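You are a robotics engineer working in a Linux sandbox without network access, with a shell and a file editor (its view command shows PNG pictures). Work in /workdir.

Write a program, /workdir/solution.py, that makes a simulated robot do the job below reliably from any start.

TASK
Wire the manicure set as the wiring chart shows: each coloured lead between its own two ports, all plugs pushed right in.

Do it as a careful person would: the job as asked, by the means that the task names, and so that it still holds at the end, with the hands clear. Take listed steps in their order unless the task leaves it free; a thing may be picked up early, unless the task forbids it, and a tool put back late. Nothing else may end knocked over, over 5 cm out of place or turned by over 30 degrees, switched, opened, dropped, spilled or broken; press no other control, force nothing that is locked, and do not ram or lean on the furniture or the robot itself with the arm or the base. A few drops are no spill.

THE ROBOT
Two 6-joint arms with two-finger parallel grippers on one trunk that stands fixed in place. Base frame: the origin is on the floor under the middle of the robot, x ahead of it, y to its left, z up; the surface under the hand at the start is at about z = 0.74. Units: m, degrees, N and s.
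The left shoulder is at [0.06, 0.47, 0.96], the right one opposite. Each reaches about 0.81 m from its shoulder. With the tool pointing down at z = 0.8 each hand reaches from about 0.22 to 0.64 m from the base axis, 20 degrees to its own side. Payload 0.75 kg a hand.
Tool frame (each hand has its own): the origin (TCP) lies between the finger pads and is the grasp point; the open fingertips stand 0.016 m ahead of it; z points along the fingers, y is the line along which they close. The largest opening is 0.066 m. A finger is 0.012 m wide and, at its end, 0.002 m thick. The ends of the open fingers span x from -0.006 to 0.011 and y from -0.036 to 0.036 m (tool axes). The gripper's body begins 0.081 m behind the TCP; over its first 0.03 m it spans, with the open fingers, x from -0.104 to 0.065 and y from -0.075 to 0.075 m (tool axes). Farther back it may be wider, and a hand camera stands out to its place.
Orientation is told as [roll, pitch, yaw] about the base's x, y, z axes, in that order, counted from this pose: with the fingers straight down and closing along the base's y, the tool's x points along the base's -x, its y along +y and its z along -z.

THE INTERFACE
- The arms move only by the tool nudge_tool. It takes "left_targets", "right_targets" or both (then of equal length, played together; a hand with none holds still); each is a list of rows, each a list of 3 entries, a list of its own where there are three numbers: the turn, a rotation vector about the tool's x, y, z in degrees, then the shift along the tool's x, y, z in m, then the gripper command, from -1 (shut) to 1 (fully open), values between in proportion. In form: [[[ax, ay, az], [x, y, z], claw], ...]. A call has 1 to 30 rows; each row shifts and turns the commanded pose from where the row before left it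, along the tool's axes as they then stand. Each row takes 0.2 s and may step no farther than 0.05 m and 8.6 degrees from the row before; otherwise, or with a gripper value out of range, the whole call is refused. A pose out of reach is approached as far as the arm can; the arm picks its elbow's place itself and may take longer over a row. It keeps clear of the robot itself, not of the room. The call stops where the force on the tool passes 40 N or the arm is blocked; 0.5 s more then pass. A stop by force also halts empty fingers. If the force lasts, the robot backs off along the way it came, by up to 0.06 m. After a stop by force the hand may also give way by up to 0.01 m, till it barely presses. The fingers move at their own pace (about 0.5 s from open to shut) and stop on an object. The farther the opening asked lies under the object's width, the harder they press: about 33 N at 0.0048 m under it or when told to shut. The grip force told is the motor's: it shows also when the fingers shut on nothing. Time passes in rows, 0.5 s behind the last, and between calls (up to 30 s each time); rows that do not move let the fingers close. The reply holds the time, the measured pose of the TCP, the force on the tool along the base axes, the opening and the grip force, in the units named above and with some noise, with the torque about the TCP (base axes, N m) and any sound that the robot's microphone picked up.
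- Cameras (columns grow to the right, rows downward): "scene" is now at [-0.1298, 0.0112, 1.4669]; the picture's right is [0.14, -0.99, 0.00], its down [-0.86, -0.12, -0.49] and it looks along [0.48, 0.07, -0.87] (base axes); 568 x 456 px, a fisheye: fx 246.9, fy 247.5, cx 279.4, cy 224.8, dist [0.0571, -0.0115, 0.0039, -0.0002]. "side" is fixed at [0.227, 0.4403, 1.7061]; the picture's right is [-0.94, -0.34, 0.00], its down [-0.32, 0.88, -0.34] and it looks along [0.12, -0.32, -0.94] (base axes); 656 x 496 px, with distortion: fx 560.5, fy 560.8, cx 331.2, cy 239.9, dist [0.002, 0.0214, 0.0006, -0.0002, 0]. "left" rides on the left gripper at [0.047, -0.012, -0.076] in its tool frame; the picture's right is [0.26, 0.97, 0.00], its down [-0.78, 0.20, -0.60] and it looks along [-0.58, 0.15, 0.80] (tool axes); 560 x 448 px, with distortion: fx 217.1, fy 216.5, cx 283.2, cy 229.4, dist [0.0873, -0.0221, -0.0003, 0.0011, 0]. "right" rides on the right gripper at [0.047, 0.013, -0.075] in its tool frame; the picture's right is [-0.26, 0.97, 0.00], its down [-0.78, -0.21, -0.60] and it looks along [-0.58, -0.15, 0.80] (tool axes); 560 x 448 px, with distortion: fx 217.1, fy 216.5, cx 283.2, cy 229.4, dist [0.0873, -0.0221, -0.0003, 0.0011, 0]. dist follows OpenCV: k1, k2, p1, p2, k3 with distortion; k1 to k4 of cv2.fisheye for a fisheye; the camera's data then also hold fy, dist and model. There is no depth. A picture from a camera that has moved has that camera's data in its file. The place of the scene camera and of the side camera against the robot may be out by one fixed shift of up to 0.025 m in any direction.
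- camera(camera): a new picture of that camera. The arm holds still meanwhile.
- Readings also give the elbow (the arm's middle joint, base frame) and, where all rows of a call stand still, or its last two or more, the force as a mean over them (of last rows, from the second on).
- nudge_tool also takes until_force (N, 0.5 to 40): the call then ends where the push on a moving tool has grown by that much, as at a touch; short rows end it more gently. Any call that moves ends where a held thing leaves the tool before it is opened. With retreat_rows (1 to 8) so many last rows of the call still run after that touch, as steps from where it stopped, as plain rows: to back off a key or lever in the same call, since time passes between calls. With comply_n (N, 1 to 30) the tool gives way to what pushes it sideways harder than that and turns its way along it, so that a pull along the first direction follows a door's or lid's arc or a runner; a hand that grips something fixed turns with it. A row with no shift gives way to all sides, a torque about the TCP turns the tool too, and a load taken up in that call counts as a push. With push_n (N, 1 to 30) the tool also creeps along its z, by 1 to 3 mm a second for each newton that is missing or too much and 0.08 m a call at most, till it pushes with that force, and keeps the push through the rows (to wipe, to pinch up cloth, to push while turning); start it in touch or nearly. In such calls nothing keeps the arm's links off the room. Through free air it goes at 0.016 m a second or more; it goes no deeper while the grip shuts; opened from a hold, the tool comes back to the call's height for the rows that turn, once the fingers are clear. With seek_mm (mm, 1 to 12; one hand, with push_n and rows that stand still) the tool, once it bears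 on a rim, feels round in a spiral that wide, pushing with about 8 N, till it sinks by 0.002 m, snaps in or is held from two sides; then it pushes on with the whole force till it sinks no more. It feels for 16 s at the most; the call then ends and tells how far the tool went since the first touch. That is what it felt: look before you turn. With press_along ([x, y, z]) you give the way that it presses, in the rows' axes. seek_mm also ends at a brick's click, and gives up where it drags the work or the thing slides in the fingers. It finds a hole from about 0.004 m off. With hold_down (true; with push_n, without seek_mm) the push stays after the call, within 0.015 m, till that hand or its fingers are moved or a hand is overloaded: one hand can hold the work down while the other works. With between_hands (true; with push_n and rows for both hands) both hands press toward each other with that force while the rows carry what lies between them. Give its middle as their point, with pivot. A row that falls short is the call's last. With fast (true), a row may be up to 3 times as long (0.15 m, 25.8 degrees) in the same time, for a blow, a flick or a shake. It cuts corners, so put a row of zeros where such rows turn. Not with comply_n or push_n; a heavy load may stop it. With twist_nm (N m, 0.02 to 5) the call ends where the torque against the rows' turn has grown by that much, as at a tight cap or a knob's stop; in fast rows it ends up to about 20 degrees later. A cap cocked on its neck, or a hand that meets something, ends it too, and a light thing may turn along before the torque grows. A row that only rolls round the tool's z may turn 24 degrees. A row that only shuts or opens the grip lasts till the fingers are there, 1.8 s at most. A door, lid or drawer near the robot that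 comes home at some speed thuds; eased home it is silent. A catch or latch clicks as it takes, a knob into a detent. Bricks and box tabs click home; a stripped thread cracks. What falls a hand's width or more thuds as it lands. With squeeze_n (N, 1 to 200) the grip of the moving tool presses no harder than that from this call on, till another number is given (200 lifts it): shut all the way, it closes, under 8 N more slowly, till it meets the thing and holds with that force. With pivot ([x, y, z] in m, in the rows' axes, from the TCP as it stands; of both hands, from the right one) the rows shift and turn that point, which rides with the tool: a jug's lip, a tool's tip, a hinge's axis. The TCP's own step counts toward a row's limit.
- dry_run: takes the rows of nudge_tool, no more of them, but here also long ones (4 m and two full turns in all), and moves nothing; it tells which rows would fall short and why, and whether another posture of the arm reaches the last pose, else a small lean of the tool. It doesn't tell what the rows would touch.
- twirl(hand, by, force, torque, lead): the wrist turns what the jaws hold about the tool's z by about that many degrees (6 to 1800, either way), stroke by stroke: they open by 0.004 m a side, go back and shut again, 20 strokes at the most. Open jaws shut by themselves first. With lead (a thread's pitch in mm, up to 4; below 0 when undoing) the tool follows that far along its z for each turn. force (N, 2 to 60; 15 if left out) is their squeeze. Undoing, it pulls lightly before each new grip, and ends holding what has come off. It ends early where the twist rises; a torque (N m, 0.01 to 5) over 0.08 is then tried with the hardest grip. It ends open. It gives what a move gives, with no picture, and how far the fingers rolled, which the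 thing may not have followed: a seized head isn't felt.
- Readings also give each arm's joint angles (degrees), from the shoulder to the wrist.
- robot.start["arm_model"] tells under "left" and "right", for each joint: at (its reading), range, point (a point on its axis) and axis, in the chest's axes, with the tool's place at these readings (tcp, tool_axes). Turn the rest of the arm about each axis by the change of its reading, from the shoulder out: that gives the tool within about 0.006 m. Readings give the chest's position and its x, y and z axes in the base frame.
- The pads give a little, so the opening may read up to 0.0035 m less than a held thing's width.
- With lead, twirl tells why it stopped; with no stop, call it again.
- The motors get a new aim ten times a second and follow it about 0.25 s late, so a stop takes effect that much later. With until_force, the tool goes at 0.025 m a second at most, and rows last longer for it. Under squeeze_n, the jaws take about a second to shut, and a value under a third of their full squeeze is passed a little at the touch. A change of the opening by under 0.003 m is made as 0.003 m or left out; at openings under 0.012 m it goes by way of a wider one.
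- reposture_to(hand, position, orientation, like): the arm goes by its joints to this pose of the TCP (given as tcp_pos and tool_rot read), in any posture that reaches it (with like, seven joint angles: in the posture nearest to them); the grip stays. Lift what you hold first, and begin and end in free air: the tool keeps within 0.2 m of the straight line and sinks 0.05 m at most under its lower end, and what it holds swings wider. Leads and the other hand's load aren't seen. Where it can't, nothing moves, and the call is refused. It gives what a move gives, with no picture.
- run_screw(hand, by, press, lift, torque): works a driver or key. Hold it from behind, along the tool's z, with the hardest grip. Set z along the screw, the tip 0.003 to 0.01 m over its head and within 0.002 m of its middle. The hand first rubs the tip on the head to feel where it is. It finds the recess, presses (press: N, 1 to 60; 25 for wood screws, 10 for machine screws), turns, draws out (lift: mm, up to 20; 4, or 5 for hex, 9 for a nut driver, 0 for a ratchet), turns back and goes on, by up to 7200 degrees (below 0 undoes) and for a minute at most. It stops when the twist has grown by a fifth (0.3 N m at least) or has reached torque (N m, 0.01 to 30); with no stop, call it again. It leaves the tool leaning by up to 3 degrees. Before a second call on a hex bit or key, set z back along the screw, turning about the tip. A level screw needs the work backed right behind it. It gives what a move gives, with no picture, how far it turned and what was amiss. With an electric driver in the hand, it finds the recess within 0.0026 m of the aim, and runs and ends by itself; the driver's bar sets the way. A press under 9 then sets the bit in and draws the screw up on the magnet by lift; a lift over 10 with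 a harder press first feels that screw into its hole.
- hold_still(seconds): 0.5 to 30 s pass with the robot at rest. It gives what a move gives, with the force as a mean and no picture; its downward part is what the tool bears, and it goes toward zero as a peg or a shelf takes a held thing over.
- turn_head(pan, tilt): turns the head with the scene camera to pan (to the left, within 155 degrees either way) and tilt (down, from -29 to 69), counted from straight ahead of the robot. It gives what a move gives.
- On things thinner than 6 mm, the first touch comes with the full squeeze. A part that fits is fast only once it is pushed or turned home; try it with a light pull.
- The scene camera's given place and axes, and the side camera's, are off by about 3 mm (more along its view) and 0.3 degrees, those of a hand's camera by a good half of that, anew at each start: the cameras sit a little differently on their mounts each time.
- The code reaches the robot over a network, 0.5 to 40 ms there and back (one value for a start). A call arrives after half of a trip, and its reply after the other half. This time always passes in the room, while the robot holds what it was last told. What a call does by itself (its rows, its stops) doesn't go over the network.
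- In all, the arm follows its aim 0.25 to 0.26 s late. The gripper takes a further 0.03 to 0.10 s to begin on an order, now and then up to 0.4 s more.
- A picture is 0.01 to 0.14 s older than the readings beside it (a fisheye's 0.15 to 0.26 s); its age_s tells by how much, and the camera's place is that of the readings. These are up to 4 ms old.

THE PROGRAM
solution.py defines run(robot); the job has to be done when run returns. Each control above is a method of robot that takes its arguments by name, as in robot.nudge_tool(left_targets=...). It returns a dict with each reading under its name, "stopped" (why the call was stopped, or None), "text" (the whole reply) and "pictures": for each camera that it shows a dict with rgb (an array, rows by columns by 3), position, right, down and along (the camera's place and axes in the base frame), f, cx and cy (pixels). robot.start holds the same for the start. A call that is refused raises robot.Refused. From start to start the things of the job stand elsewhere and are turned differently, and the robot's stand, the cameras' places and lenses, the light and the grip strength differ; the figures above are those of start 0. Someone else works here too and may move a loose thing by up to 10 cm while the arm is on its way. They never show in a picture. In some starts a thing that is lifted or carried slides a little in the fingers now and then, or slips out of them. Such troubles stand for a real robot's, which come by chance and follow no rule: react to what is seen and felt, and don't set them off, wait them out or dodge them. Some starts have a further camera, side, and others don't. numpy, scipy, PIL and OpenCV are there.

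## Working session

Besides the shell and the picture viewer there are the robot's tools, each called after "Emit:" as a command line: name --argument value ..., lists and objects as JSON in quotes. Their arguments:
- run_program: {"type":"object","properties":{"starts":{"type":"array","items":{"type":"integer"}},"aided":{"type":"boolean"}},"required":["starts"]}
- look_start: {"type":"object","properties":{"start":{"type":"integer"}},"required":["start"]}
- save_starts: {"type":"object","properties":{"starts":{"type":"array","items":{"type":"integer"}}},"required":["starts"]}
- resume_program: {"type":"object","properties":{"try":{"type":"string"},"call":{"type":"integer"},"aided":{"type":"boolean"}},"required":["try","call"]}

Start 0 reads:
t: 0.0
left_tcp_pos: [0.3272, 0.332, 1.0207]
left_tool_rot: [0.2, 0.4, 0.0]
left_contact_force: [0.1, -0.1, -0.5]
left_wrist_torque: [-0.01, -0.02, -0.02]
left_opening: 0.066
left_gripper_force: 0.0
left_joint angles: [27.3, -10.1, 0.0, 108.8, 0.0, 81.8, 27.2]
left_elbow: [0.0649, 0.467, 1.2658]
right_tcp_pos: [0.3531, -0.0206, 0.9856]
right_tool_rot: [-0.7, 0.5, 0.1]
right_contact_force: [-0.2, -0.1, -0.4]
right_wrist_torque: [-0.01, 0.0, 0.0]
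right_opening: 0.066
right_gripper_force: 0.0
right_joint angles: [56.9, 41.1, 0.0, 41.6, 0.0, 98.2, 56.7]
right_elbow: [0.192, -0.2669, 1.1471]
chest position: [-0.0001, -0.0001, 0.96]
chest axes: [[1.0, -0.0002, 0.0], [0.0002, 1.0, 0.0], [0.0, 0.0, 1.0]]
head pan, tilt: [8.2, 60.7]
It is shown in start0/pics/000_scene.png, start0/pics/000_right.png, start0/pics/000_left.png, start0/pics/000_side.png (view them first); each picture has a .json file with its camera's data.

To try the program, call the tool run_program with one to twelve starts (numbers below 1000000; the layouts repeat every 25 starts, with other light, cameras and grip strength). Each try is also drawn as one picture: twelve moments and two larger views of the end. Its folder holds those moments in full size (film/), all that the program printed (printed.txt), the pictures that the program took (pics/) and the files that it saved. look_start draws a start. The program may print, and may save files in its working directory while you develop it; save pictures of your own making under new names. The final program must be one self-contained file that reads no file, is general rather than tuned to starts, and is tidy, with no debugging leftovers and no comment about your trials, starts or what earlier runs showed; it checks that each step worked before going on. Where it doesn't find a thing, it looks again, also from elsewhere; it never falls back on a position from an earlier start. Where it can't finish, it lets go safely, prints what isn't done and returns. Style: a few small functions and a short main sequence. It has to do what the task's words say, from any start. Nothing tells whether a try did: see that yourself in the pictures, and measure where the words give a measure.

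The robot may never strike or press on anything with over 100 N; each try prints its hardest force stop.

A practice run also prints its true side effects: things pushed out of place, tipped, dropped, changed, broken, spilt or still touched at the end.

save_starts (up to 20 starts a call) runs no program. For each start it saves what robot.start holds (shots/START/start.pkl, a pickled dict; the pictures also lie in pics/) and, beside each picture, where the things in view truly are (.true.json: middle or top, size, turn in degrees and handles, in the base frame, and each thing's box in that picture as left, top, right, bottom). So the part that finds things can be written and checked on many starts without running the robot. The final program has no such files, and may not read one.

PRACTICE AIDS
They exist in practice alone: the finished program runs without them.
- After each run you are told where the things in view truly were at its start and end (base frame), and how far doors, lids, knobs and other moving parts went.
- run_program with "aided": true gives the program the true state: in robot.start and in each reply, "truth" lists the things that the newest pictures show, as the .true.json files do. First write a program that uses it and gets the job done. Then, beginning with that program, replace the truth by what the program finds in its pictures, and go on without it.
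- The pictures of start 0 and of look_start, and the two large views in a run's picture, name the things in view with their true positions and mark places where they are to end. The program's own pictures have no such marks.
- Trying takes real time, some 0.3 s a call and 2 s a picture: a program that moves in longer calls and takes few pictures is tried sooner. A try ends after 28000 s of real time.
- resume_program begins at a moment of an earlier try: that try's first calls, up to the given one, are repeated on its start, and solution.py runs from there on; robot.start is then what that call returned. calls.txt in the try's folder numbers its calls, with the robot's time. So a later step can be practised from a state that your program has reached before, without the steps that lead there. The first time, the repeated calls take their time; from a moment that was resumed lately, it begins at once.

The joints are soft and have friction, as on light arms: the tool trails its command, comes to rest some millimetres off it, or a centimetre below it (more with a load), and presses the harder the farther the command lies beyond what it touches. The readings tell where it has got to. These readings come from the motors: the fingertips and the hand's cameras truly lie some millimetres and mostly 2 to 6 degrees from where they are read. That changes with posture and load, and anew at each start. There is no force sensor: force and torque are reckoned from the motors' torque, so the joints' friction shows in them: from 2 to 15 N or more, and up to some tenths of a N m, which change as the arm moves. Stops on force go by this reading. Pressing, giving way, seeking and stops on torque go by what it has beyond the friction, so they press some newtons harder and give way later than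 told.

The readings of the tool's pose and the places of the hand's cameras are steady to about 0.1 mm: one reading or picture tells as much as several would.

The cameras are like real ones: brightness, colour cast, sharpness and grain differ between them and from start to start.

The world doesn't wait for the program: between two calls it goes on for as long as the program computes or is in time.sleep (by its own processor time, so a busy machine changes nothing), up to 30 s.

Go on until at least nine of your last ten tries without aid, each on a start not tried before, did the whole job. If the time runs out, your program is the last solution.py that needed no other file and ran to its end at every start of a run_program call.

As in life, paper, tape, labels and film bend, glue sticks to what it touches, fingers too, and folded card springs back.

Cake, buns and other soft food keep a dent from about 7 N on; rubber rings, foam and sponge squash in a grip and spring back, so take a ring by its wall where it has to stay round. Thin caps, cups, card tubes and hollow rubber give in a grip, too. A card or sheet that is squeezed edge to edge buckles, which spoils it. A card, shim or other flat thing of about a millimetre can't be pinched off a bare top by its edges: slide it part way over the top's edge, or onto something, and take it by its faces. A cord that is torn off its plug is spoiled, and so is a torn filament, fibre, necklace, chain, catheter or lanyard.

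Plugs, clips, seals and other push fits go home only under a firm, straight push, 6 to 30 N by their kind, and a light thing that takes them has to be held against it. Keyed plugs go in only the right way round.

```bash
cd /workdir; ls -laR . | head -60; nproc; free -g; python3 -c "import cv2, numpy, scipy; print(cv2.__version__, numpy.__version__, scipy.__version__)"; python3 --version
```

```text
.:
total 16
drwxr-xr-x  4 agent agent 4096 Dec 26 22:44 .
drwxr-xr-x 22 root  root  4096 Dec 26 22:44 ..
drwxr-xr-x  2 agent agent 4096 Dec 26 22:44 pics
drwxr-xr-x  3 agent agent 4096 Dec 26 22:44 start0

./pics:
total 8
drwxr-xr-x 2 agent agent 4096 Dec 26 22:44 .
drwxr-xr-x 4 agent agent 4096 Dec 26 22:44 ..

./start0:
total 12
drwxr-xr-x 3 agent agent 4096 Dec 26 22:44 .
drwxr-xr-x 4 agent agent 4096 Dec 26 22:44 ..
drwxr-xr-x 2 agent agent 4096 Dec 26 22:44 pics

./start0/pics:
total 1544
drwxr-xr-x 2 agent agent   4096 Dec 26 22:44 .
drwxr-xr-x 3 agent agent   4096 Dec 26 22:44 ..
-rw-r--r-- 1 agent agent    275 Jan  1  1970 000_left.json
-rw-r--r-- 1 agent agent 340043 Jan  1  1970 000_left.png
-rw-r--r-- 1 agent agent    277 Jan  1  1970 000_right.json
-rw-r--r-- 1 agent agent 384575 Jan  1  1970 000_right.png
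-rw-r--r-- 1 agent agent    276 Jan  1  1970 000_scene.json
-rw-r--r-- 1 agent agent 350546 Jan  1  1970 000_scene.png
-rw-r--r-- 1 agent agent    274 Jan  1  1970 000_side.json
-rw-r--r-- 1 agent agent 471894 Jan  1  1970 000_side.png
2
               total        used        free      shared  buff/cache   available
Mem:               3           0           3           0           0           3
Swap:              0           0           0
4.12.0 2.3.5 1.16.1
Python 3.13.15
```

View /workdir/start0/pics/000_scene.png

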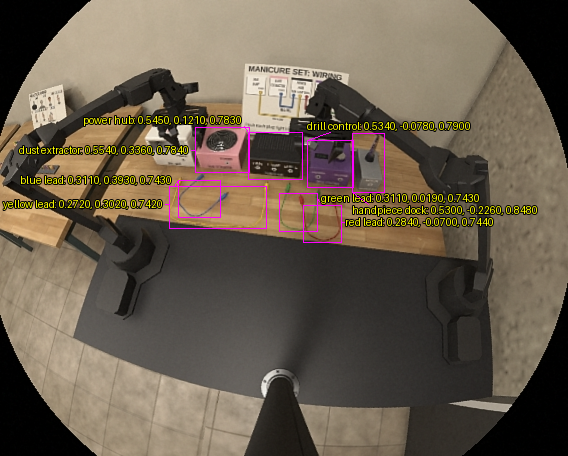

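View /workdir/start0/pics/000_right.png

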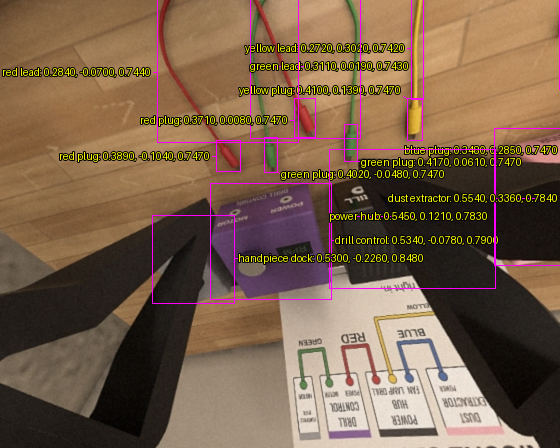

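View /workdir/start0/pics/000_left.png

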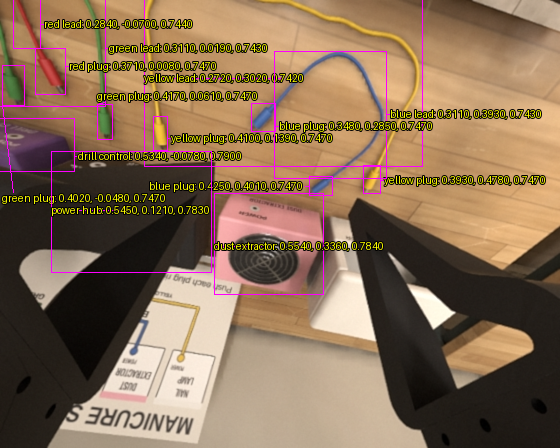

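View /workdir/start0/pics/000_side.png

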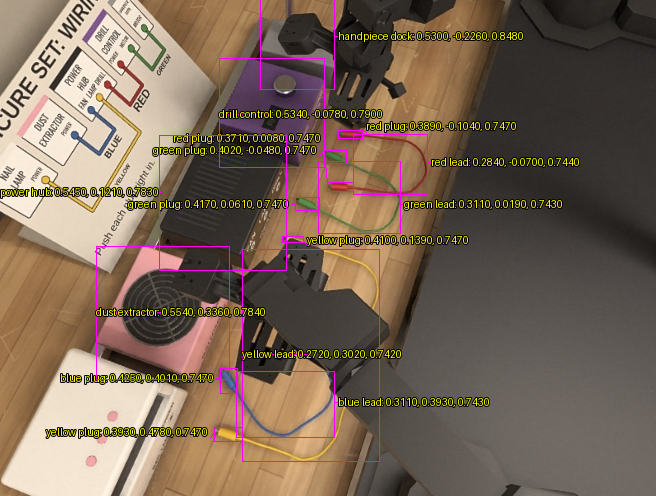

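Emit:
save_starts --starts '[0,1,2,3,4,5,6,7,8,9,10,11,12]'

```text
shots/0: start.pkl, pics/000_scene.true.json, pics/000_right.true.json, pics/000_left.true.json, pics/000_side.true.json
shots/1: start.pkl, pics/000_scene.true.json, pics/000_right.true.json, pics/000_left.true.json, pics/000_side.true.json
shots/2: start.pkl, pics/000_scene.true.json, pics/000_right.true.json, pics/000_left.true.json, pics/000_side.true.json
shots/3: start.pkl, pics/000_scene.true.json, pics/000_right.true.json, pics/000_left.true.json, pics/000_side.true.json
shots/4: start.pkl, pics/000_scene.true.json, pics/000_right.true.json, pics/000_left.true.json, pics/000_side.true.json
shots/5: start.pkl, pics/000_scene.true.json, pics/000_right.true.json, pics/000_left.true.json, pics/000_side.true.json
shots/6: start.pkl, pics/000_scene.true.json, pics/000_right.true.json, pics/000_left.true.json, pics/000_side.true.json
shots/7: start.pkl, pics/000_scene.true.json, pics/000_right.true.json, pics/000_left.true.json, pics/000_side.true.json
shots/8: start.pkl, pics/000_scene.true.json, pics/000_right.true.json, pics/000_left.true.json, pics/000_side.true.json
shots/9: start.pkl, pics/000_scene.true.json, pics/000_right.true.json, pics/000_left.true.json, pics/000_side.true.json
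shots/10: start.pkl, pics/000_scene.true.json, pics/000_right.true.json, pics/000_left.true.json, pics/000_side.true.json
shots/11: start.pkl, pics/000_scene.true.json, pics/000_right.true.json, pics/000_left.true.json, pics/000_side.true.json
shots/12: start.pkl, pics/000_scene.true.json, pics/000_right.true.json, pics/000_left.true.json, pics/000_side.true.json
```

```bash
cd /workdir; cat start0/pics/*.json; ls -R shots | head -40
```

```text
{"position": [0.2807, 0.3192, 1.0973], "right": [-0.2537, 0.9673, 0.0072], "down": [0.7814, 0.2006, 0.5908], "along": [0.57, 0.1555, -0.8067], "f": 217.1, "cx": 283.2, "cy": 229.4, "fy": 216.5, "dist": [0.0873, -0.0221, -0.0003, 0.0011, 0], "model": "radial", "age_s": 0.015}{"position": [0.3051, -0.0068, 1.0599], "right": [0.256, 0.9666, -0.0136], "down": [0.7817, -0.1988, 0.591], "along": [0.5686, -0.1619, -0.8065], "f": 217.1, "cx": 283.2, "cy": 229.4, "fy": 216.5, "dist": [0.0873, -0.0221, -0.0003, 0.0011, 0], "model": "radial", "age_s": 0.04}{"position": [-0.1298, 0.0112, 1.4669], "right": [0.1426, -0.9898, 0.0], "down": [-0.8635, -0.1244, -0.4887], "along": [0.4837, 0.0697, -0.8725], "f": 246.9, "cx": 279.4, "cy": 224.8, "fy": 247.5, "dist": [0.0571, -0.0115, 0.0039, -0.0002], "model": "fisheye", "age_s": 0.255}{"position": [0.227, 0.4403, 1.7061], "right": [-0.9395, -0.3427, 0.0], "down": [-0.3216, 0.8818, -0.345], "along": [0.1182, -0.3241, -0.9386], "f": 560.5, "cx": 331.2, "cy": 239.9, "fy": 560.8, "dist": [0.002, 0.0214, 0.0006, -0.0002, 0], "model": "radial", "age_s": 0.062}shots:
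0
1
10
11
12
2
3
4
5
6
7
8
9

shots/0:
pics
start.pkl

shots/0/pics:
000_left.json
000_left.png
000_left.true.json
000_right.json
000_right.png
000_right.true.json
000_scene.json
000_scene.png
000_scene.true.json
000_side.json
000_side.png
000_side.true.json

shots/1:
pics
start.pkl

shots/1/pics:
000_left.json
000_left.png
```

Emit:
save_starts --starts '[13,14,15,16,17,18,19,20,21,22,23,24]'

```text
shots/13: start.pkl, pics/000_scene.true.json, pics/000_right.true.json, pics/000_left.true.json, pics/000_side.true.json
shots/14: start.pkl, pics/000_scene.true.json, pics/000_right.true.json, pics/000_left.true.json, pics/000_side.true.json
shots/15: start.pkl, pics/000_scene.true.json, pics/000_right.true.json, pics/000_left.true.json, pics/000_side.true.json
shots/16: start.pkl, pics/000_scene.true.json, pics/000_right.true.json, pics/000_left.true.json, pics/000_side.true.json
shots/17: start.pkl, pics/000_scene.true.json, pics/000_right.true.json, pics/000_left.true.json, pics/000_side.true.json
shots/18: start.pkl, pics/000_scene.true.json, pics/000_right.true.json, pics/000_left.true.json, pics/000_side.true.json
shots/19: start.pkl, pics/000_scene.true.json, pics/000_right.true.json, pics/000_left.true.json, pics/000_side.true.json
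shots/20: start.pkl, pics/000_scene.true.json, pics/000_right.true.json, pics/000_left.true.json, pics/000_side.true.json
shots/21: start.pkl, pics/000_scene.true.json, pics/000_right.true.json, pics/000_left.true.json, pics/000_side.true.json
shots/22: start.pkl, pics/000_scene.true.json, pics/000_right.true.json, pics/000_left.true.json, pics/000_side.true.json
shots/23: start.pkl, pics/000_scene.true.json, pics/000_right.true.json, pics/000_left.true.json, pics/000_side.true.json
shots/24: start.pkl, pics/000_scene.true.json, pics/000_right.true.json, pics/000_left.true.json, pics/000_side.true.json
```

```bash
cd /workdir; cat shots/0/pics/000_right.true.json; echo; cat shots/0/pics/000_scene.true.json; echo; python3 -c "
import pickle
s=pickle.load(open('shots/0/start.pkl','rb'))
for k,v in s.items():
    if k=='pictures':
        for c,p in v.items(): print(c,{a:(b if a!='rgb' else b.shape) for a,b in p.items()})
    else: print(k,':',v)
"
```

```text
{"time_s": 0.0, "things": [{"name": "yellow lead", "centre": [0.272, 0.302, 0.742], "corners": [[0.388, 0.138, 0.747], [0.371, 0.477, 0.747], [0.245, 0.458, 0.742], [0.254, 0.151, 0.742]], "top_z": 0.747, "box": [411, -4, 423, 99]}, {"name": "yellow plug", "centre": [0.393, 0.478, 0.747], "size": [0.014, 0.014, 0.048], "yaw": -87.0, "tilt": 90, "foot_top_z": [0.74, 0.754]}, {"name": "yellow plug", "centre": [0.41, 0.139, 0.747], "size": [0.014, 0.014, 0.048], "yaw": -87.0, "tilt": 90, "foot_top_z": [0.74, 0.754], "box": [407, 98, 422, 140]}, {"name": "blue lead", "centre": [0.311, 0.393, 0.743], "corners": [[0.407, 0.413, 0.747], [0.312, 0.452, 0.742], [0.257, 0.365, 0.742], [0.329, 0.297, 0.747]], "top_z": 0.747}, {"name": "blue plug", "centre": [0.425, 0.401, 0.747], "size": [0.014, 0.014, 0.048], "yaw": -124.0, "tilt":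 90, "foot_top_z": [0.74, 0.754]}, {"name": "blue plug", "centre": [0.348, 0.285, 0.747], "size": [0.014, 0.014, 0.048], "yaw": -124.0, "tilt": 90, "foot_top_z": [0.74, 0.754], "box": [559, 0, 580, 34]}, {"name": "green lead", "centre": [0.311, 0.019, 0.743], "corners": [[0.395, 0.064, 0.747], [0.273, 0.062, 0.742], [0.263, -0.014, 0.742], [0.381, -0.045, 0.747]], "top_z": 0.747, "box": [250, -2, 360, 138]}, {"name": "green plug", "centre": [0.417, 0.061, 0.747], "size": [0.014, 0.014, 0.048], "yaw": -97.0, "tilt": 90, "foot_top_z": [0.74, 0.754], "box": [344, 124, 357, 161]}, {"name": "green plug", "centre": [0.402, -0.048, 0.747], "size": [0.014, 0.014, 0.048], "yaw": -97.0, "tilt": 90, "foot_top_z": [0.74, 0.754], "box": [264, 137, 277, 172]}, {"name": "red lead", "centre": [0.284, -0.07, 0.744], "corners": [[0.368, -0.11, 0.747], [0.35, 0.003, 0.747], [0.24, -0.032, 0.746], [0.256, -0.12, 0.742]], "top_z": 0.747, "box": [157, -3, 298, 142]}, {"name": "red plug", "centre": [0.371, 0.008, 0.747], "size": [0.014, 0.014, 0.048], "yaw": -75.0, "tilt": 90, "foot_top_z": [0.739, 0.755], "box": [294, 98, 315, 137]}, {"name": "red plug", "centre": [0.389, -0.104, 0.747], "size": [0.014, 0.014, 0.048], "yaw": -75.0, "tilt": 90, "foot_top_z": [0.74, 0.754], "box": [216, 140, 240, 171]}, {"name": "drill control", "centre": [0.534, -0.078, 0.79], "size": [0.15, 0.15, 0.101], "yaw": -89.0, "tilt": 0, "foot_top_z": [0.74, 0.841], "box": [210, 183, 331, 299]}, {"name": "power hub", "centre": [0.545, 0.121, 0.783], "size": [0.19, 0.15, 0.086], "yaw": -90.0, "tilt": 0, "foot_top_z": [0.74, 0.826], "box": [329, 149, 495, 288]}, {"name": "dust extractor", "centre": [0.554, 0.336, 0.784], "size": [0.17, 0.15, 0.087], "yaw": -89.0, "tilt": 0, "foot_top_z": [0.74, 0.827], "box": [494, 128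, 580, 265]}, {"name": "handpiece dock", "centre": [0.53, -0.226, 0.848], "size": [0.08, 0.15, 0.215], "yaw": -86.0, "tilt": 0, "foot_top_z": [0.74, 0.955], "box": [152, 215, 234, 303]}]}
{"time_s": 0.0, "things": [{"name": "yellow lead", "centre": [0.272, 0.302, 0.742], "corners": [[0.388, 0.138, 0.747], [0.371, 0.477, 0.747], [0.245, 0.458, 0.742], [0.254, 0.151, 0.742]], "top_z": 0.747, "box": [169, 186, 266, 228]}, {"name": "yellow plug", "centre": [0.393, 0.478, 0.747], "size": [0.014, 0.014, 0.048], "yaw": -87.0, "tilt": 90, "foot_top_z": [0.74, 0.754]}, {"name": "yellow plug", "centre": [0.41, 0.139, 0.747], "size": [0.014, 0.014, 0.048], "yaw": -87.0, "tilt": 90, "foot_top_z": [0.74, 0.754]}, {"name": "blue lead", "centre": [0.311, 0.393, 0.743], "corners": [[0.407, 0.413, 0.747], [0.312, 0.452, 0.742], [0.257, 0.365, 0.742], [0.329, 0.297, 0.747]], "top_z": 0.747, "box": [178, 180, 220, 217]}, {"name": "blue plug", "centre": [0.425, 0.401, 0.747], "size": [0.014, 0.014, 0.048], "yaw": -124.0, "tilt": 90, "foot_top_z": [0.74, 0.754]}, {"name": "blue plug", "centre": [0.348, 0.285, 0.747], "size": [0.014, 0.014, 0.048], "yaw": -124.0, "tilt": 90, "foot_top_z": [0.74, 0.754]}, {"name": "green lead", "centre": [0.311, 0.019, 0.743], "corners": [[0.395, 0.064, 0.747], [0.273, 0.062, 0.742], [0.263, -0.014, 0.742], [0.381, -0.045, 0.747]], "top_z": 0.747, "box": [279, 193, 317, 231]}, {"name": "green plug", "centre": [0.417, 0.061, 0.747], "size": [0.014, 0.014, 0.048], "yaw": -97.0, "tilt": 90, "foot_top_z": [0.74, 0.754]}, {"name": "green plug", "centre": [0.402, -0.048, 0.747], "size": [0.014, 0.014, 0.048], "yaw": -97.0, "tilt": 90, "foot_top_z": [0.74, 0.754]}, {"name": "red lead", "centre": [0.284, -0.07, 0.744], "corners": [[0.368, -0.11, 0.747], [0.35, 0.003,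 0.747], [0.24, -0.032, 0.746], [0.256, -0.12, 0.742]], "top_z": 0.747, "box": [303, 205, 341, 242]}, {"name": "red plug", "centre": [0.371, 0.008, 0.747], "size": [0.014, 0.014, 0.048], "yaw": -75.0, "tilt": 90, "foot_top_z": [0.739, 0.755]}, {"name": "red plug", "centre": [0.389, -0.104, 0.747], "size": [0.014, 0.014, 0.048], "yaw": -75.0, "tilt": 90, "foot_top_z": [0.74, 0.754]}, {"name": "drill control", "centre": [0.534, -0.078, 0.79], "size": [0.15, 0.15, 0.101], "yaw": -89.0, "tilt": 0, "foot_top_z": [0.74, 0.841], "box": [307, 140, 353, 187]}, {"name": "power hub", "centre": [0.545, 0.121, 0.783], "size": [0.19, 0.15, 0.086], "yaw": -90.0, "tilt": 0, "foot_top_z": [0.74, 0.826], "box": [248, 132, 302, 179]}, {"name": "dust extractor", "centre": [0.554, 0.336, 0.784], "size": [0.17, 0.15, 0.087], "yaw": -89.0, "tilt": 0, "foot_top_z": [0.74, 0.827], "box": [195, 127, 249, 172]}, {"name": "handpiece dock", "centre": [0.53, -0.226, 0.848], "size": [0.08, 0.15, 0.215], "yaw": -86.0, "tilt": 0, "foot_top_z": [0.74, 0.955], "box": [352, 133, 384, 192]}]}
stopped : None
text : t: 0.0
left_tcp_pos: [0.3272, 0.332, 1.0207]
left_tool_rot: [0.2, 0.4, 0.0]
left_contact_force: [0.1, -0.1, -0.5]
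left_wrist_torque: [-0.01, -0.02, -0.02]
left_opening: 0.066
left_gripper_force: 0.0
left_joint angles: [27.3, -10.1, 0.0, 108.8, 0.0, 81.8, 27.2]
left_elbow: [0.0649, 0.467, 1.2658]
right_tcp_pos: [0.3531, -0.0206, 0.9856]
right_tool_rot: [-0.7, 0.5, 0.1]
right_contact_force: [-0.2, -0.1, -0.4]
right_wrist_torque: [-0.01, 0.0, 0.0]
right_opening: 0.066
right_gripper_force: 0.0
right_joint angles: [56.9, 41.1, 0.0, 41.6, 0.0, 98.2, 56.7]
right_elbow: [0.192, -0.2669, 1.1471]
chest position: [-0.0001, -0.0001, 0.96]
chest axes: [[1.0, -0.0002, 0.0], [0.0002, 1.0, 0.0], [0.0, 0.0, 1.0]]
head pan, tilt: [8.2, 60.7]
t : 0.0
left_tcp_pos : [0.3272, 0.332, 1.0207]
left_tool_rot : [0.2, 0.4, 0.0]
left_contact_force : [0.1, -0.1, -0.5]
left_wrist_torque : [-0.01, -0.02, -0.02]
left_opening : 0.066
left_gripper_force : 0.0
left_joint angles : [27.3, -10.1, 0.0, 108.8, 0.0, 81.8, 27.2]
left_elbow : [0.0649, 0.467, 1.2658]
right_tcp_pos : [0.3531, -0.0206, 0.9856]
right_tool_rot : [-0.7, 0.5, 0.1]
right_contact_force : [-0.2, -0.1, -0.4]
right_wrist_torque : [-0.01, 0.0, 0.0]
right_opening : 0.066
right_gripper_force : 0.0
right_joint angles : [56.9, 41.1, 0.0, 41.6, 0.0, 98.2, 56.7]
right_elbow : [0.192, -0.2669, 1.1471]
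chest position : [-0.0001, -0.0001, 0.96]
chest axes : [[1.0, -0.0002, 0.0], [0.0002, 1.0, 0.0], [0.0, 0.0, 1.0]]
head pan, tilt : [8.2, 60.7]
scene {'position': array([-0.1298,  0.0112,  1.4669]), 'right': array([ 0.1426, -0.9898,  0.    ]), 'down': array([-0.8635, -0.1244, -0.4887]), 'along': array([ 0.4837,  0.0697, -0.8725]), 'f': 246.9, 'cx': 279.4, 'cy': 224.8, 'fy': 247.5, 'dist': array([ 0.0571, -0.0115,  0.0039, -0.0002]), 'model': 'fisheye', 'age_s': 0.255, 'rgb': (456, 568, 3)}
right {'position': array([ 0.3051, -0.0068,  1.0599]), 'right': array([ 0.256 ,  0.9666, -0.0136]), 'down': array([ 0.7817, -0.1988,  0.591 ]), 'along': array([ 0.5686, -0.1619, -0.8065]), 'f': 217.1, 'cx': 283.2, 'cy': 229.4, 'fy': 216.5, 'dist': array([ 0.0873, -0.0221, -0.0003,  0.0011,  0.    ]), 'model': 'radial', 'age_s': 0.04, 'rgb': (448, 560, 3)}
left {'position': array([0.2807, 0.3192, 1.0973]), 'right': array([-0.2537,  0.9673,  0.0072]), 'down': array([0.7814, 0.2006, 0.5908]), 'along': array([ 0.57  ,  0.1555, -0.8067]), 'f': 217.1, 'cx': 283.2, 'cy': 229.4, 'fy': 216.5, 'dist': array([ 0.0873, -0.0221, -0.0003,  0.0011,  0.    ]), 'model': 'radial', 'age_s': 0.015, 'rgb': (448, 560, 3)}
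side {'position': array([0.227 , 0.4403, 1.7061]), 'right': array([-0.9395, -0.3427,  0.    ]), 'down': array([-0.3216,  0.8818, -0.345 ]), 'along': array([ 0.1182, -0.3241, -0.9386]), 'f': 560.5, 'cx': 331.2, 'cy': 239.9, 'fy': 560.8, 'dist': array([ 0.002 ,  0.0214,  0.0006, -0.0002,  0.    ]), 'model': 'radial', 'age_s': 0.062, 'rgb': (496, 656, 3)}
arm_model : {'left': {'at': [27.29, -10.13, 0.0, 108.84, 0.02, 81.78, 27.21], 'range': [[-175.0, 175.0], [-104.0, 70.0], [0.0, 0.0], [2.0, 178.0], [-175.0, 175.0], [-105.0, 126.0], [-175.0, 175.0]], 'point': [[0.06, 0.47, -0.048], [0.06, 0.47, 0.0], [0.06, 0.47, 0.0], [0.0652, 0.4673, 0.3058], [0.2409, 0.3767, 0.2755], [0.3287, 0.3313, 0.2604], [0.3279, 0.3317, 0.1556]], 'axis': [[0.0, 0.0, -1.0], [0.4585, 0.8887, 0.0], [0.0, 0.0, 0.0], [0.4585, 0.8887, 0.0], [-0.8784, 0.4532, 0.1514], [0.4585, 0.8887, -0.0003], [0.0078, -0.0036, 1.0]], 'slides': [False, False, False, False, False, False, False], 'tcp': [0.3273, 0.3321, 0.0606], 'tool_axes': [[-1.0, 0.0005, 0.007], [0.0006, 1.0, 0.0036], [-0.007, 0.0036, -1.0]]}, 'right': {'at': [56.89, 41.08, 0.0, 41.62, 0.04, 98.21, 56.74], 'range': [[-175.0, 175.0], [-104.0, 70.0], [0.0, 0.0], [2.0, 178.0], [-175.0, 175.0], [-105.0, 126.0], [-175.0, 175.0]], 'point': [[0.06, -0.47, -0.048], [0.06, -0.47, 0.0], [0.06, -0.47, 0.0], [0.1922, -0.2673, 0.187], [0.3006, -0.1011, 0.2125], [0.3548, -0.0181, 0.2252], [0.3538, -0.0194, 0.1205]], 'axis': [[0.0, 0.0, 1.0], [-0.8376, 0.5463, 0.0], [0.0, 0.0, 0.0], [-0.8376, 0.5463, 0.0], [0.5419, 0.8308, 0.1272], [-0.8376, 0.5462, 0.0008], [-0.0092, -0.0127, -0.9999]], 'slides': [False, False, False, False, False, False, False], 'tcp': [0.353, -0.0206, 0.0255], 'tool_axes': [[-1.0, -0.0017, 0.0084], [-0.0018, 0.9999, -0.0127], [-0.0084, -0.0127, -0.9999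]]}}
```

```bash
cd /workdir; mkdir -p v; cat > dev_load.py <<'E'
import pickle, json, numpy as np, cv2, glob, os
def start(i):
    return pickle.load(open(f'/workdir/shots/{i}/start.pkl','rb'))
def truth(i):
    out={}
    for f in sorted(glob.glob(f'/workdir/shots/{i}/pics/*.true.json')):
        for t in json.load(open(f))['things']:
            out[(t['name'],tuple(t['centre']))]=t
    return list(out.values())
def save(name,rgb,s=1):
    if s!=1: rgb=cv2.resize(rgb,None,fx=s,fy=s,interpolation=cv2.INTER_CUBIC)
    cv2.imwrite('/workdir/v/'+name+'.png',rgb[...,::-1] if rgb.ndim==3 else rgb)
def grid(ims,n):
    h=max(i.shape[0] for i in ims); w=max(i.shape[1] for i in ims)
    rows=(len(ims)+n-1)//n
    G=np.zeros((rows*h,n*w,3),np.uint8)
    for k,i in enumerate(ims):
        if i.ndim==2: i=np.dstack([i]*3)
        G[k//n*h:k//n*h+i.shape[0],k%n*w:k%n*w+i.shape[1]]=i
    return G
E
python3 -c "
from dev_load import *
for i in range(25):
    s=start(i)
    print('---',i,list(s['pictures']),s['left_tcp_pos'],s['right_tcp_pos'],s['head pan, tilt'],s['pictures']['scene']['position'],s['pictures']['scene']['rgb'].shape,s['pictures']['left']['rgb'].shape,s['pictures']['left']['f'])
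    for t in sorted(truth(i),key=lambda t:('plug' in t['name'],-t['centre'][1])):
        if 'lead' in t['name']: continue
        print('   ',t['name'],t['centre'],t['size'] if 'plug' not in t['name'] else '',t['yaw'],t['foot_top_z'])
" | head -230
python3 -c "
from dev_load import *
save('g1',grid([cv2.resize(start(i)['pictures']['scene']['rgb'][30:280,100:460],None,fx=1.5,fy=1.5) for i in range(12)],3))
save('g2',grid([cv2.resize(start(i)['pictures']['scene']['rgb'][30:280,100:460],None,fx=1.5,fy=1.5) for i in range(12,24)],3))
"
```

```text
--- 0 ['scene', 'right', 'left', 'side'] [0.3272, 0.332, 1.0207] [0.3531, -0.0206, 0.9856] [8.2, 60.7] [-0.1298  0.0112  1.4669] (456, 568, 3) (448, 560, 3) 217.1
    dust extractor [0.554, 0.336, 0.784] [0.17, 0.15, 0.087] -89.0 [0.74, 0.827]
    power hub [0.545, 0.121, 0.783] [0.19, 0.15, 0.086] -90.0 [0.74, 0.826]
    drill control [0.534, -0.078, 0.79] [0.15, 0.15, 0.101] -89.0 [0.74, 0.841]
    handpiece dock [0.53, -0.226, 0.848] [0.08, 0.15, 0.215] -86.0 [0.74, 0.955]
    yellow plug [0.393, 0.478, 0.747]  -87.0 [0.74, 0.754]
    blue plug [0.425, 0.401, 0.747]  -124.0 [0.74, 0.754]
    blue plug [0.348, 0.285, 0.747]  -124.0 [0.74, 0.754]
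    yellow plug [0.41, 0.139, 0.747]  -87.0 [0.74, 0.754]
    green plug [0.417, 0.061, 0.747]  -97.0 [0.74, 0.754]
    red plug [0.371, 0.008, 0.747]  -75.0 [0.739, 0.755]
    green plug [0.402, -0.048, 0.747]  -97.0 [0.74, 0.754]
    red plug [0.389, -0.104, 0.747]  -75.0 [0.74, 0.754]
--- 1 ['scene', 'right', 'left', 'side'] [0.3008, 0.1874, 1.0909] [0.3503, -0.0493, 0.9854] [-11.0, 68.8] [-0.1433 -0.0124  1.4569] (456, 568, 3) (448, 560, 3) 217.1
    dust extractor [0.605, 0.275, 0.784] [0.17, 0.15, 0.087] -90.0 [0.74, 0.827]
    power hub [0.573, 0.067, 0.783] [0.19, 0.15, 0.086] -87.0 [0.74, 0.826]
    drill control [0.6, -0.136, 0.79] [0.15, 0.15, 0.101] -91.0 [0.74, 0.841]
    handpiece dock [0.571, -0.285, 0.848] [0.08, 0.15, 0.215] -96.0 [0.74, 0.955]
    yellow plug [0.392, 0.443, 0.747]  -88.0 [0.739, 0.755]
    blue plug [0.443, 0.306, 0.747]  -123.0 [0.74, 0.754]
    blue plug [0.368, 0.188, 0.747]  -123.0 [0.74, 0.754]
    yellow plug [0.405, 0.104, 0.747]  -88.0 [0.74, 0.754]
    green plug [0.41, 0.006, 0.747]  -80.0 [0.74, 0.754]
    red plug [0.452, -0.039, 0.747]  -100.0 [0.74, 0.754]
    green plug [0.44, -0.097, 0.747]  -79.0 [0.74, 0.754]
    red plug [0.399, -0.154, 0.747]  -105.0 [0.74, 0.754]
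--- 2 ['scene', 'right', 'left', 'side'] [0.2894, 0.205, 1.11] [0.3479, -0.0673, 1.0254] [-18.8, 68.8] [-0.1455 -0.021   1.4569] (456, 568, 3) (448, 560, 3) 217.1
    power hub [0.605, 0.065, 0.783] [0.19, 0.15, 0.086] -90.0 [0.74, 0.826]
    drill control [0.605, -0.135, 0.79] [0.15, 0.15, 0.101] -90.0 [0.74, 0.841]
    handpiece dock [0.601, -0.283, 0.848] [0.08, 0.15, 0.215] -94.0 [0.74, 0.955]
    yellow plug [0.39, 0.416, 0.747]  -78.0 [0.74, 0.754]
    blue plug [0.461, 0.318, 0.747]  -88.0 [0.74, 0.754]
    blue plug [0.466, 0.178, 0.747]  -88.0 [0.74, 0.754]
    green plug [0.396, 0.134, 0.747]  -93.0 [0.739, 0.755]
    yellow plug [0.464, 0.084, 0.747]  -78.0 [0.74, 0.754]
    green plug [0.39, 0.025, 0.747]  -93.0 [0.74, 0.754]
    red plug [0.42, -0.061, 0.747]  -70.0 [0.74, 0.754]
    red plug [0.457, -0.165, 0.747]  -70.0 [0.74, 0.754]
--- 3 ['scene', 'right', 'left', 'side'] [0.3141, 0.3131, 1.0866] [0.3519, -0.0408, 1.0106] [37.8, 59.1] [-0.1434  0.0494  1.4692] (456, 568, 3) (448, 560, 3) 217.1
    dust extractor [0.59, 0.316, 0.784] [0.17, 0.15, 0.087] -87.0 [0.74, 0.827]
    power hub [0.597, 0.11, 0.783] [0.19, 0.15, 0.086] -88.0 [0.74, 0.826]
    drill control [0.595, -0.085, 0.79] [0.15, 0.15, 0.101] -96.0 [0.74, 0.841]
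    handpiece dock [0.576, -0.231, 0.848] [0.08, 0.15, 0.215] -92.0 [0.74, 0.955]
    yellow plug [0.452, 0.467, 0.747]  -106.0 [0.74, 0.754]
    blue plug [0.454, 0.391, 0.747]  -113.0 [0.74, 0.754]
    blue plug [0.399, 0.263, 0.747]  -113.0 [0.74, 0.754]
    yellow plug [0.359, 0.14, 0.747]  -106.0 [0.739, 0.754]
    green plug [0.457, 0.091, 0.747]  -112.0 [0.74, 0.754]
    green plug [0.417, -0.011, 0.747]  -112.0 [0.74, 0.754]
    red plug [0.424, -0.071, 0.747]  -120.0 [0.74, 0.754]
    red plug [0.369, -0.165, 0.747]  -120.0 [0.74, 0.754]
--- 4 ['scene', 'right', 'left', 'side'] [0.3216, 0.2684, 1.0955] [0.3532, -0.0127, 0.9854] [26.0, 44.7] [-0.1177  0.0435  1.492 ] (456, 568, 3) (448, 560, 3) 217.1
    dust extractor [0.555, 0.325, 0.784] [0.17, 0.15, 0.087] -90.0 [0.74, 0.827]
    power hub [0.555, 0.115, 0.783] [0.19, 0.15, 0.086] -90.0 [0.74, 0.826]
    drill control [0.54, -0.092, 0.79] [0.15, 0.15, 0.101] -91.0 [0.74, 0.841]
    handpiece dock [0.545, -0.242, 0.848] [0.08, 0.15, 0.215] -92.0 [0.74, 0.955]
    yellow plug [0.352, 0.496, 0.747]  -78.0 [0.74, 0.754]
    blue plug [0.284, 0.341, 0.747]  -58.0 [0.739, 0.755]
    blue plug [0.336, 0.213, 0.747]  -58.0 [0.74, 0.754]
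    yellow plug [0.424, 0.164, 0.747]  -78.0 [0.74, 0.754]
    green plug [0.398, 0.071, 0.747]  -100.0 [0.74, 0.754]
    green plug [0.378, -0.037, 0.747]  -100.0 [0.74, 0.754]
    red plug [0.389, -0.107, 0.747]  -124.0 [0.74, 0.754]
    red plug [0.327, -0.198, 0.747]  -124.0 [0.74, 0.754]
--- 5 ['scene', 'right', 'left', 'side'] [0.3537, 0.2237, 1.0676] [0.34, -0.0991, 1.0465] [-21.7, 57.5] [-0.13   -0.0307  1.4714] (456, 568, 3) (448, 560, 3) 217.1
    nail lamp [0.569, 0.432, 0.816] [0.19, 0.15, 0.152] -95.0 [0.74, 0.892]
    dust extractor [0.575, 0.218, 0.784] [0.17, 0.15, 0.087] -84.0 [0.74, 0.827]
    power hub [0.599, 0.013, 0.783] [0.19, 0.15, 0.086] -91.0 [0.74, 0.826]
    drill control [0.565, -0.182, 0.79] [0.15, 0.15, 0.101] -88.0 [0.74, 0.841]
    yellow plug [0.417, 0.412, 0.747]  -80.0 [0.74, 0.754]
    blue plug [0.421, 0.28, 0.747]  -87.0 [0.74, 0.754]
    blue plug [0.428, 0.14, 0.747]  -87.0 [0.74, 0.754]
    yellow plug [0.475, 0.078, 0.747]  -81.0 [0.74, 0.754]
    green plug [0.45, 0.024, 0.747]  -110.0 [0.739, 0.755]
    green plug [0.412, -0.072, 0.747]  -110.0 [0.74, 0.754]
    red plug [0.418, -0.222, 0.747]  -106.0 [0.74, 0.754]
    red plug [0.388, -0.328, 0.747]  -106.0 [0.74, 0.754]
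--- 6 ['scene', 'right', 'left', 'side'] [0.3202, 0.1513, 1.026] [0.3275, -0.1348, 1.0513] [-10.1, 36.3] [-0.1013 -0.0188  1.507 ] (456, 568, 3) (448, 560, 3) 217.1
    dust extractor [0.584, 0.207, 0.784] [0.17, 0.15, 0.087] -92.0 [0.74, 0.827]
    power hub [0.574, 0.009, 0.783] [0.19, 0.15, 0.086] -90.0 [0.74, 0.826]
    drill control [0.572, -0.188, 0.79] [0.15, 0.15, 0.101] -90.0 [0.74, 0.841]
    handpiece dock [0.602, -0.329, 0.848] [0.08, 0.15, 0.215] -90.0 [0.74, 0.955]
    yellow plug [0.354, 0.402, 0.747]  -78.0 [0.739, 0.755]
    blue plug [0.372, 0.303, 0.747]  -60.0 [0.74, 0.754]
    blue plug [0.441, 0.181, 0.747]  -60.0 [0.74, 0.754]
    yellow plug [0.425, 0.07, 0.747]  -78.0 [0.74, 0.754]
    green plug [0.377, -0.039, 0.747]  -56.0 [0.74, 0.754]
    green plug [0.439, -0.129, 0.747]  -56.0 [0.74, 0.754]
    red plug [0.443, -0.253, 0.747]  -78.0 [0.74, 0.754]
    red plug [0.466, -0.361, 0.747]  -78.0 [0.74, 0.754]
--- 7 ['scene', 'right', 'left', 'side'] [0.355, 0.4142, 1.0148] [0.2888, 0.0201, 0.9859] [12.9, 35.2] [-0.1014  0.0241  1.5091] (456, 568, 3) (448, 560, 3) 217.1
    nail lamp [0.614, 0.583, 0.816] [0.19, 0.15, 0.152] -92.0 [0.74, 0.892]
    dust extractor [0.639, 0.37, 0.784] [0.17, 0.15, 0.087] -93.0 [0.74, 0.827]
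    power hub [0.634, 0.157, 0.783] [0.19, 0.15, 0.086] -91.0 [0.74, 0.826]
    drill control [0.632, -0.036, 0.79] [0.15, 0.15, 0.101] -85.0 [0.74, 0.841]
    yellow plug [0.431, 0.499, 0.747]  -81.0 [0.74, 0.754]
    blue plug [0.491, 0.367, 0.747]  -113.0 [0.74, 0.754]
    blue plug [0.435, 0.239, 0.747]  -113.0 [0.74, 0.754]
    yellow plug [0.483, 0.163, 0.747]  -81.0 [0.74, 0.754]
    green plug [0.508, 0.102, 0.747]  -94.0 [0.74, 0.754]
    green plug [0.5, -0.008, 0.747]  -94.0 [0.74, 0.754]
    red plug [0.503, -0.09, 0.747]  -97.0 [0.74, 0.754]
    red plug [0.489, -0.199, 0.747]  -97.0 [0.74, 0.754]
--- 8 ['scene', 'right', 'left', 'side'] [0.3491, 0.2301, 1.0659] [0.345, -0.0776, 0.9861] [34.8, 48.8] [-0.1293  0.054   1.485 ] (456, 568, 3) (448, 560, 3) 217.1
    dust extractor [0.642, 0.284, 0.784] [0.17, 0.15, 0.087] -93.0 [0.74, 0.827]
    power hub [0.637, 0.069, 0.783] [0.19, 0.15, 0.086] -91.0 [0.74, 0.826]
    drill control [0.638, -0.139, 0.79] [0.15, 0.15, 0.101] -95.0 [0.74, 0.841]
    handpiece dock [0.649, -0.283, 0.848] [0.08, 0.15, 0.215] -92.0 [0.74, 0.955]
    yellow plug [0.4, 0.424, 0.747]  -81.0 [0.737, 0.756]
    blue plug [0.406, 0.311, 0.747]  -78.0 [0.74, 0.754]
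    blue plug [0.435, 0.174, 0.747]  -78.0 [0.74, 0.754]
    yellow plug [0.446, 0.093, 0.747]  -82.0 [0.737, 0.756]
    green plug [0.463, 0.014, 0.747]  -69.0 [0.739, 0.755]
    red plug [0.478, -0.043, 0.747]  -112.0 [0.74, 0.754]
    green plug [0.507, -0.09, 0.747]  -68.0 [0.74, 0.754]
    red plug [0.464, -0.15, 0.747]  -111.0 [0.739, 0.756]
--- 9 ['scene', 'right', 'left', 'side'] [0.3366, 0.2486, 1.0333] [0.3461, -0.0751, 1.0154] [9.6, 42.2] [-0.1064  0.0169  1.4963] (456, 568, 3) (448, 560, 3) 217.1
    dust extractor [0.605, 0.275, 0.784] [0.17, 0.15, 0.087] -90.0 [0.74, 0.827]
    power hub [0.586, 0.073, 0.783] [0.19, 0.15, 0.086] -89.0 [0.74, 0.826]
    drill control [0.605, -0.135, 0.79] [0.15, 0.15, 0.101] -90.0 [0.74, 0.841]
    handpiece dock [0.598, -0.27, 0.848] [0.08, 0.15, 0.215] -87.0 [0.74, 0.955]
    yellow plug [0.385, 0.457, 0.747]  -87.0 [0.738, 0.756]
    blue plug [0.436, 0.325, 0.747]  -118.0 [0.74, 0.754]
    blue plug [0.371, 0.201, 0.747]  -118.0 [0.74, 0.754]
    yellow plug [0.4, 0.122, 0.747]  -88.0 [0.738, 0.756]
    green plug [0.441, 0.042, 0.747]  -72.0 [0.74, 0.754]
    green plug [0.474, -0.062, 0.747]  -72.0 [0.74, 0.754]
    red plug [0.367, -0.176, 0.747]  -60.0 [0.74, 0.754]
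    red plug [0.421, -0.272, 0.747]  -60.0 [0.74, 0.754]
--- 10 ['scene', 'right', 'left', 'side'] [0.285, 0.2107, 1.1164] [0.2896, -0.0035, 1.0388] [0.8, 56.3] [-1.2240e-01  1.2000e-03  1.4732e+00] (456, 568, 3) (448, 560, 3) 217.1
    power hub [0.598, 0.123, 0.783] [0.19, 0.15, 0.086] -89.0 [0.74, 0.826]
    drill control [0.59, -0.076, 0.79] [0.15, 0.15, 0.101] -83.0 [0.74, 0.841]
    yellow plug [0.391, 0.474, 0.747]  -75.0 [0.74, 0.754]
    blue plug [0.389, 0.379, 0.747]  -77.0 [0.74, 0.754]
    blue plug [0.42, 0.243, 0.747]  -77.0 [0.74, 0.754]
    green plug [0.441, 0.204, 0.747]  -92.0 [0.74, 0.754]
    yellow plug [0.479, 0.146, 0.747]  -80.0 [0.74, 0.754]
    green plug [0.44, 0.093, 0.747]  -91.0 [0.74, 0.754]
    red plug [0.373, -0.077, 0.747]  -76.0 [0.74, 0.754]
    red plug [0.399, -0.184, 0.747]  -76.0 [0.74, 0.754]
--- 11 ['scene', 'right', 'left', 'side'] [0.3281, 0.1343, 1.0608] [0.3313, -0.125, 0.9871] [16.6, 55.0] [-0.1242  0.0247  1.4752] (456, 568, 3) (448, 560, 3) 217.1
    dust extractor [0.571, 0.231, 0.784] [0.17, 0.15, 0.087] -85.0 [0.74, 0.827]
    power hub [0.595, 0.02, 0.783] [0.19, 0.15, 0.086] -87.0 [0.74, 0.826]
    drill control [0.596, -0.178, 0.79] [0.15, 0.15, 0.101] -89.0 [0.74, 0.841]
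    handpiece dock [0.581, -0.335, 0.848] [0.08, 0.15, 0.215] -97.0 [0.74, 0.955]
    yellow plug [0.369, 0.337, 0.747]  -91.0 [0.737, 0.757]
    blue plug [0.368, 0.218, 0.747]  -76.0 [0.74, 0.754]
    blue plug [0.401, 0.082, 0.747]  -76.0 [0.74, 0.754]
    yellow plug [0.359, 0.005, 0.747]  -92.0 [0.737, 0.757]
    green plug [0.449, 0.002, 0.747]  -91.0 [0.74, 0.754]
    green plug [0.448, -0.108, 0.747]  -91.0 [0.74, 0.754]
    red plug [0.437, -0.21, 0.747]  -96.0 [0.74, 0.754]
    red plug [0.426, -0.319, 0.747]  -96.0 [0.74, 0.754]
--- 12 ['scene', 'right', 'left', 'side'] [0.3884, 0.4409, 1.0919] [0.3542, 0.0058, 0.9846] [29.9, 44.7] [-0.1209  0.0496  1.4918] (456, 568, 3) (448, 560, 3) 217.1
    nail lamp [0.636, 0.575, 0.816] [0.19, 0.15, 0.152] -87.0 [0.74, 0.892]
    power hub [0.655, 0.165, 0.783] [0.19, 0.15, 0.086] -90.0 [0.74, 0.826]
    drill control [0.651, -0.043, 0.79] [0.15, 0.15, 0.101] -90.0 [0.74, 0.841]
    handpiece dock [0.641, -0.201, 0.848] [0.08, 0.15, 0.215] -98.0 [0.74, 0.955]
    yellow plug [0.489, 0.567, 0.747]  -86.0 [0.74, 0.754]
    blue plug [0.417, 0.431, 0.747]  -70.0 [0.739, 0.755]
    blue plug [0.456, 0.304, 0.747]  -69.0 [0.74, 0.754]
    yellow plug [0.511, 0.227, 0.747]  -87.0 [0.74, 0.754]
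    green plug [0.423, 0.124, 0.747]  -68.0 [0.74, 0.754]
    red plug [0.512, 0.076, 0.747]  -102.0 [0.74, 0.754]
    green plug [0.463, 0.021, 0.747]  -68.0 [0.739, 0.755]
    red plug [0.489, -0.031, 0.747]  -102.0 [0.74, 0.754]
--- 13 ['scene', 'right', 'left', 'side'] [0.3652, 0.4327, 1.0544] [0.2895, -0.0113, 1.0531] [-9.3, 68.7] [-0.1428 -0.0104  1.4569] (456, 568, 3) (448, 560, 3) 217.1
    nail lamp [0.628, 0.611, 0.816] [0.19, 0.15, 0.152] -80.0 [0.74, 0.892]
    dust extractor [0.653, 0.383, 0.784] [0.17, 0.15, 0.087] -89.0 [0.74, 0.827]
    yellow plug [0.453, 0.511, 0.747]  -105.0 [0.738, 0.756]
    blue plug [0.421, 0.44, 0.747]  -67.0 [0.74, 0.754]
    blue plug [0.475, 0.311, 0.747]  -67.0 [0.74, 0.754]
    yellow plug [0.361, 0.188, 0.747]  -104.0 [0.738, 0.756]
    green plug [0.436, 0.128, 0.747]  -64.0 [0.74, 0.754]
    green plug [0.484, 0.03, 0.747]  -67.0 [0.74, 0.754]
    red plug [0.502, -0.084, 0.747]  -121.0 [0.74, 0.754]
    red plug [0.445, -0.178, 0.747]  -121.0 [0.74, 0.754]
--- 14 ['scene', 'right', 'left', 'side'] [0.3572, 0.2865, 1.0508] [0.2894, -0.0167, 1.045] [13.5, 43.4] [-0.109   0.0235  1.4942] (456, 568, 3) (448, 560, 3) 217.1
    nail lamp [0.583, 0.533, 0.816] [0.19, 0.15, 0.152] -95.0 [0.74, 0.892]
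    dust extractor [0.605, 0.325, 0.784] [0.17, 0.15, 0.087] -90.0 [0.74, 0.827]
    power hub [0.573, 0.122, 0.783] [0.19, 0.15, 0.086] -86.0 [0.74, 0.826]
    drill control [0.576, -0.085, 0.79] [0.15, 0.15, 0.101] -91.0 [0.74, 0.841]
    yellow plug [0.443, 0.526, 0.747]  -90.0 [0.74, 0.754]
    blue plug [0.341, 0.346, 0.747]  -90.0 [0.739, 0.756]
    blue plug [0.343, 0.206, 0.747]  -88.0 [0.739, 0.756]
    yellow plug [0.442, 0.186, 0.747]  -90.0 [0.74, 0.754]
    green plug [0.385, 0.109, 0.747]  -80.0 [0.74, 0.754]
    green plug [0.404, 0.001, 0.747]  -80.0 [0.74, 0.754]
    red plug [0.409, -0.12, 0.747]  -88.0 [0.74, 0.754]
    red plug [0.412, -0.23, 0.747]  -88.0 [0.74, 0.754]
--- 15 ['scene', 'right', 'left', 'side'] [0.4056, 0.2764, 1.0112] [0.2875, -0.0359, 1.0407] [35.3, 68.8] [-0.1539  0.0376  1.4569] (456, 568, 3) (448, 560, 3) 217.1
    nail lamp [0.596, 0.485, 0.816] [0.19, 0.15, 0.152] -91.0 [0.74, 0.892]
    dust extractor [0.573, 0.276, 0.784] [0.17, 0.15, 0.087] -94.0 [0.74, 0.827]
    power hub [0.591, 0.065, 0.783] [0.19, 0.15, 0.086] -92.0 [0.74, 0.826]
    drill control [0.605, -0.135, 0.79] [0.15, 0.15, 0.101] -90.0 [0.74, 0.841]
    yellow plug [0.354, 0.458, 0.747]  -70.0 [0.74, 0.754]
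    blue plug [0.429, 0.323, 0.747]  -96.0 [0.74, 0.754]
    blue plug [0.414, 0.183, 0.747]  -96.0 [0.74, 0.754]
    yellow plug [0.47, 0.138, 0.747]  -70.0 [0.74, 0.754]
    green plug [0.429, 0.001, 0.747]  -107.0 [0.74, 0.754]
    red plug [0.391, -0.051, 0.747]  -83.0 [0.74, 0.754]
    green plug [0.401, -0.104, 0.747]  -105.0 [0.739, 0.755]
    red plug [0.414, -0.161, 0.747]  -79.0 [0.74, 0.754]
--- 16 ['scene', 'right', 'left', 'side'] [0.3891, 0.3664, 1.0198] [0.3537, -0.0126, 0.9853] [21.9, 68.8] [-0.1467  0.0243  1.4569] (456, 568, 3) (448, 560, 3) 217.1
    nail lamp [0.573, 0.549, 0.816] [0.19, 0.15, 0.152] -83.0 [0.74, 0.892]
    dust extractor [0.584, 0.33, 0.784] [0.17, 0.15, 0.087] -87.0 [0.74, 0.827]
    power hub [0.605, 0.115, 0.783] [0.19, 0.15, 0.086] -90.0 [0.74, 0.826]
    drill control [0.599, -0.083, 0.791] [0.15, 0.15, 0.101] -95.0 [0.74, 0.841]
    yellow plug [0.444, 0.493, 0.747]  -84.0 [0.74, 0.754]
    blue plug [0.442, 0.392, 0.747]  -110.0 [0.74, 0.754]
    blue plug [0.381, 0.266, 0.747]  -110.0 [0.74, 0.754]
    yellow plug [0.467, 0.154, 0.747]  -86.0 [0.74, 0.754]
    green plug [0.412, 0.072, 0.747]  -92.0 [0.74, 0.754]
    green plug [0.408, -0.037, 0.747]  -92.0 [0.74, 0.754]
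    red plug [0.467, -0.076, 0.747]  -96.0 [0.74, 0.754]
    red plug [0.456, -0.186, 0.747]  -96.0 [0.74, 0.754]
--- 17 ['scene', 'right', 'left', 'side'] [0.303, 0.2891, 1.1154] [0.349, -0.0587, 1.0245] [26.1, 61.4] [-0.1378  0.034   1.4661] (456, 568, 3) (448, 560, 3) 217.1
    power hub [0.648, 0.124, 0.783] [0.19, 0.15, 0.086] -86.0 [0.74, 0.826]
    drill control [0.655, -0.085, 0.79] [0.15, 0.15, 0.101] -90.0 [0.74, 0.841]
    handpiece dock [0.63, -0.237, 0.848] [0.08, 0.15, 0.215] -96.0 [0.74, 0.955]
    yellow plug [0.478, 0.458, 0.747]  -106.0 [0.74, 0.754]
    blue plug [0.405, 0.32, 0.747]  -82.0 [0.74, 0.754]
    blue plug [0.424, 0.182, 0.747]  -82.0 [0.74, 0.754]
    yellow plug [0.386, 0.131, 0.747]  -106.0 [0.739, 0.755]
    green plug [0.445, 0.045, 0.747]  -53.0 [0.74, 0.754]
    green plug [0.512, -0.042, 0.747]  -53.0 [0.74, 0.754]
    red plug [0.41, -0.08, 0.747]  -95.0 [0.74, 0.754]
    red plug [0.399, -0.189, 0.747]  -95.0 [0.739, 0.754]
--- 18 ['scene', 'right', 'left', 'side'] [0.3188, 0.1552, 1.0291] [0.3327, -0.1205, 0.9877] [10.8, 36.7] [-0.1017  0.0201  1.5063] (456, 568, 3) (448, 560, 3) 217.1
    dust extractor [0.552, 0.219, 0.784] [0.17, 0.15, 0.087] -93.0 [0.74, 0.827]
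```

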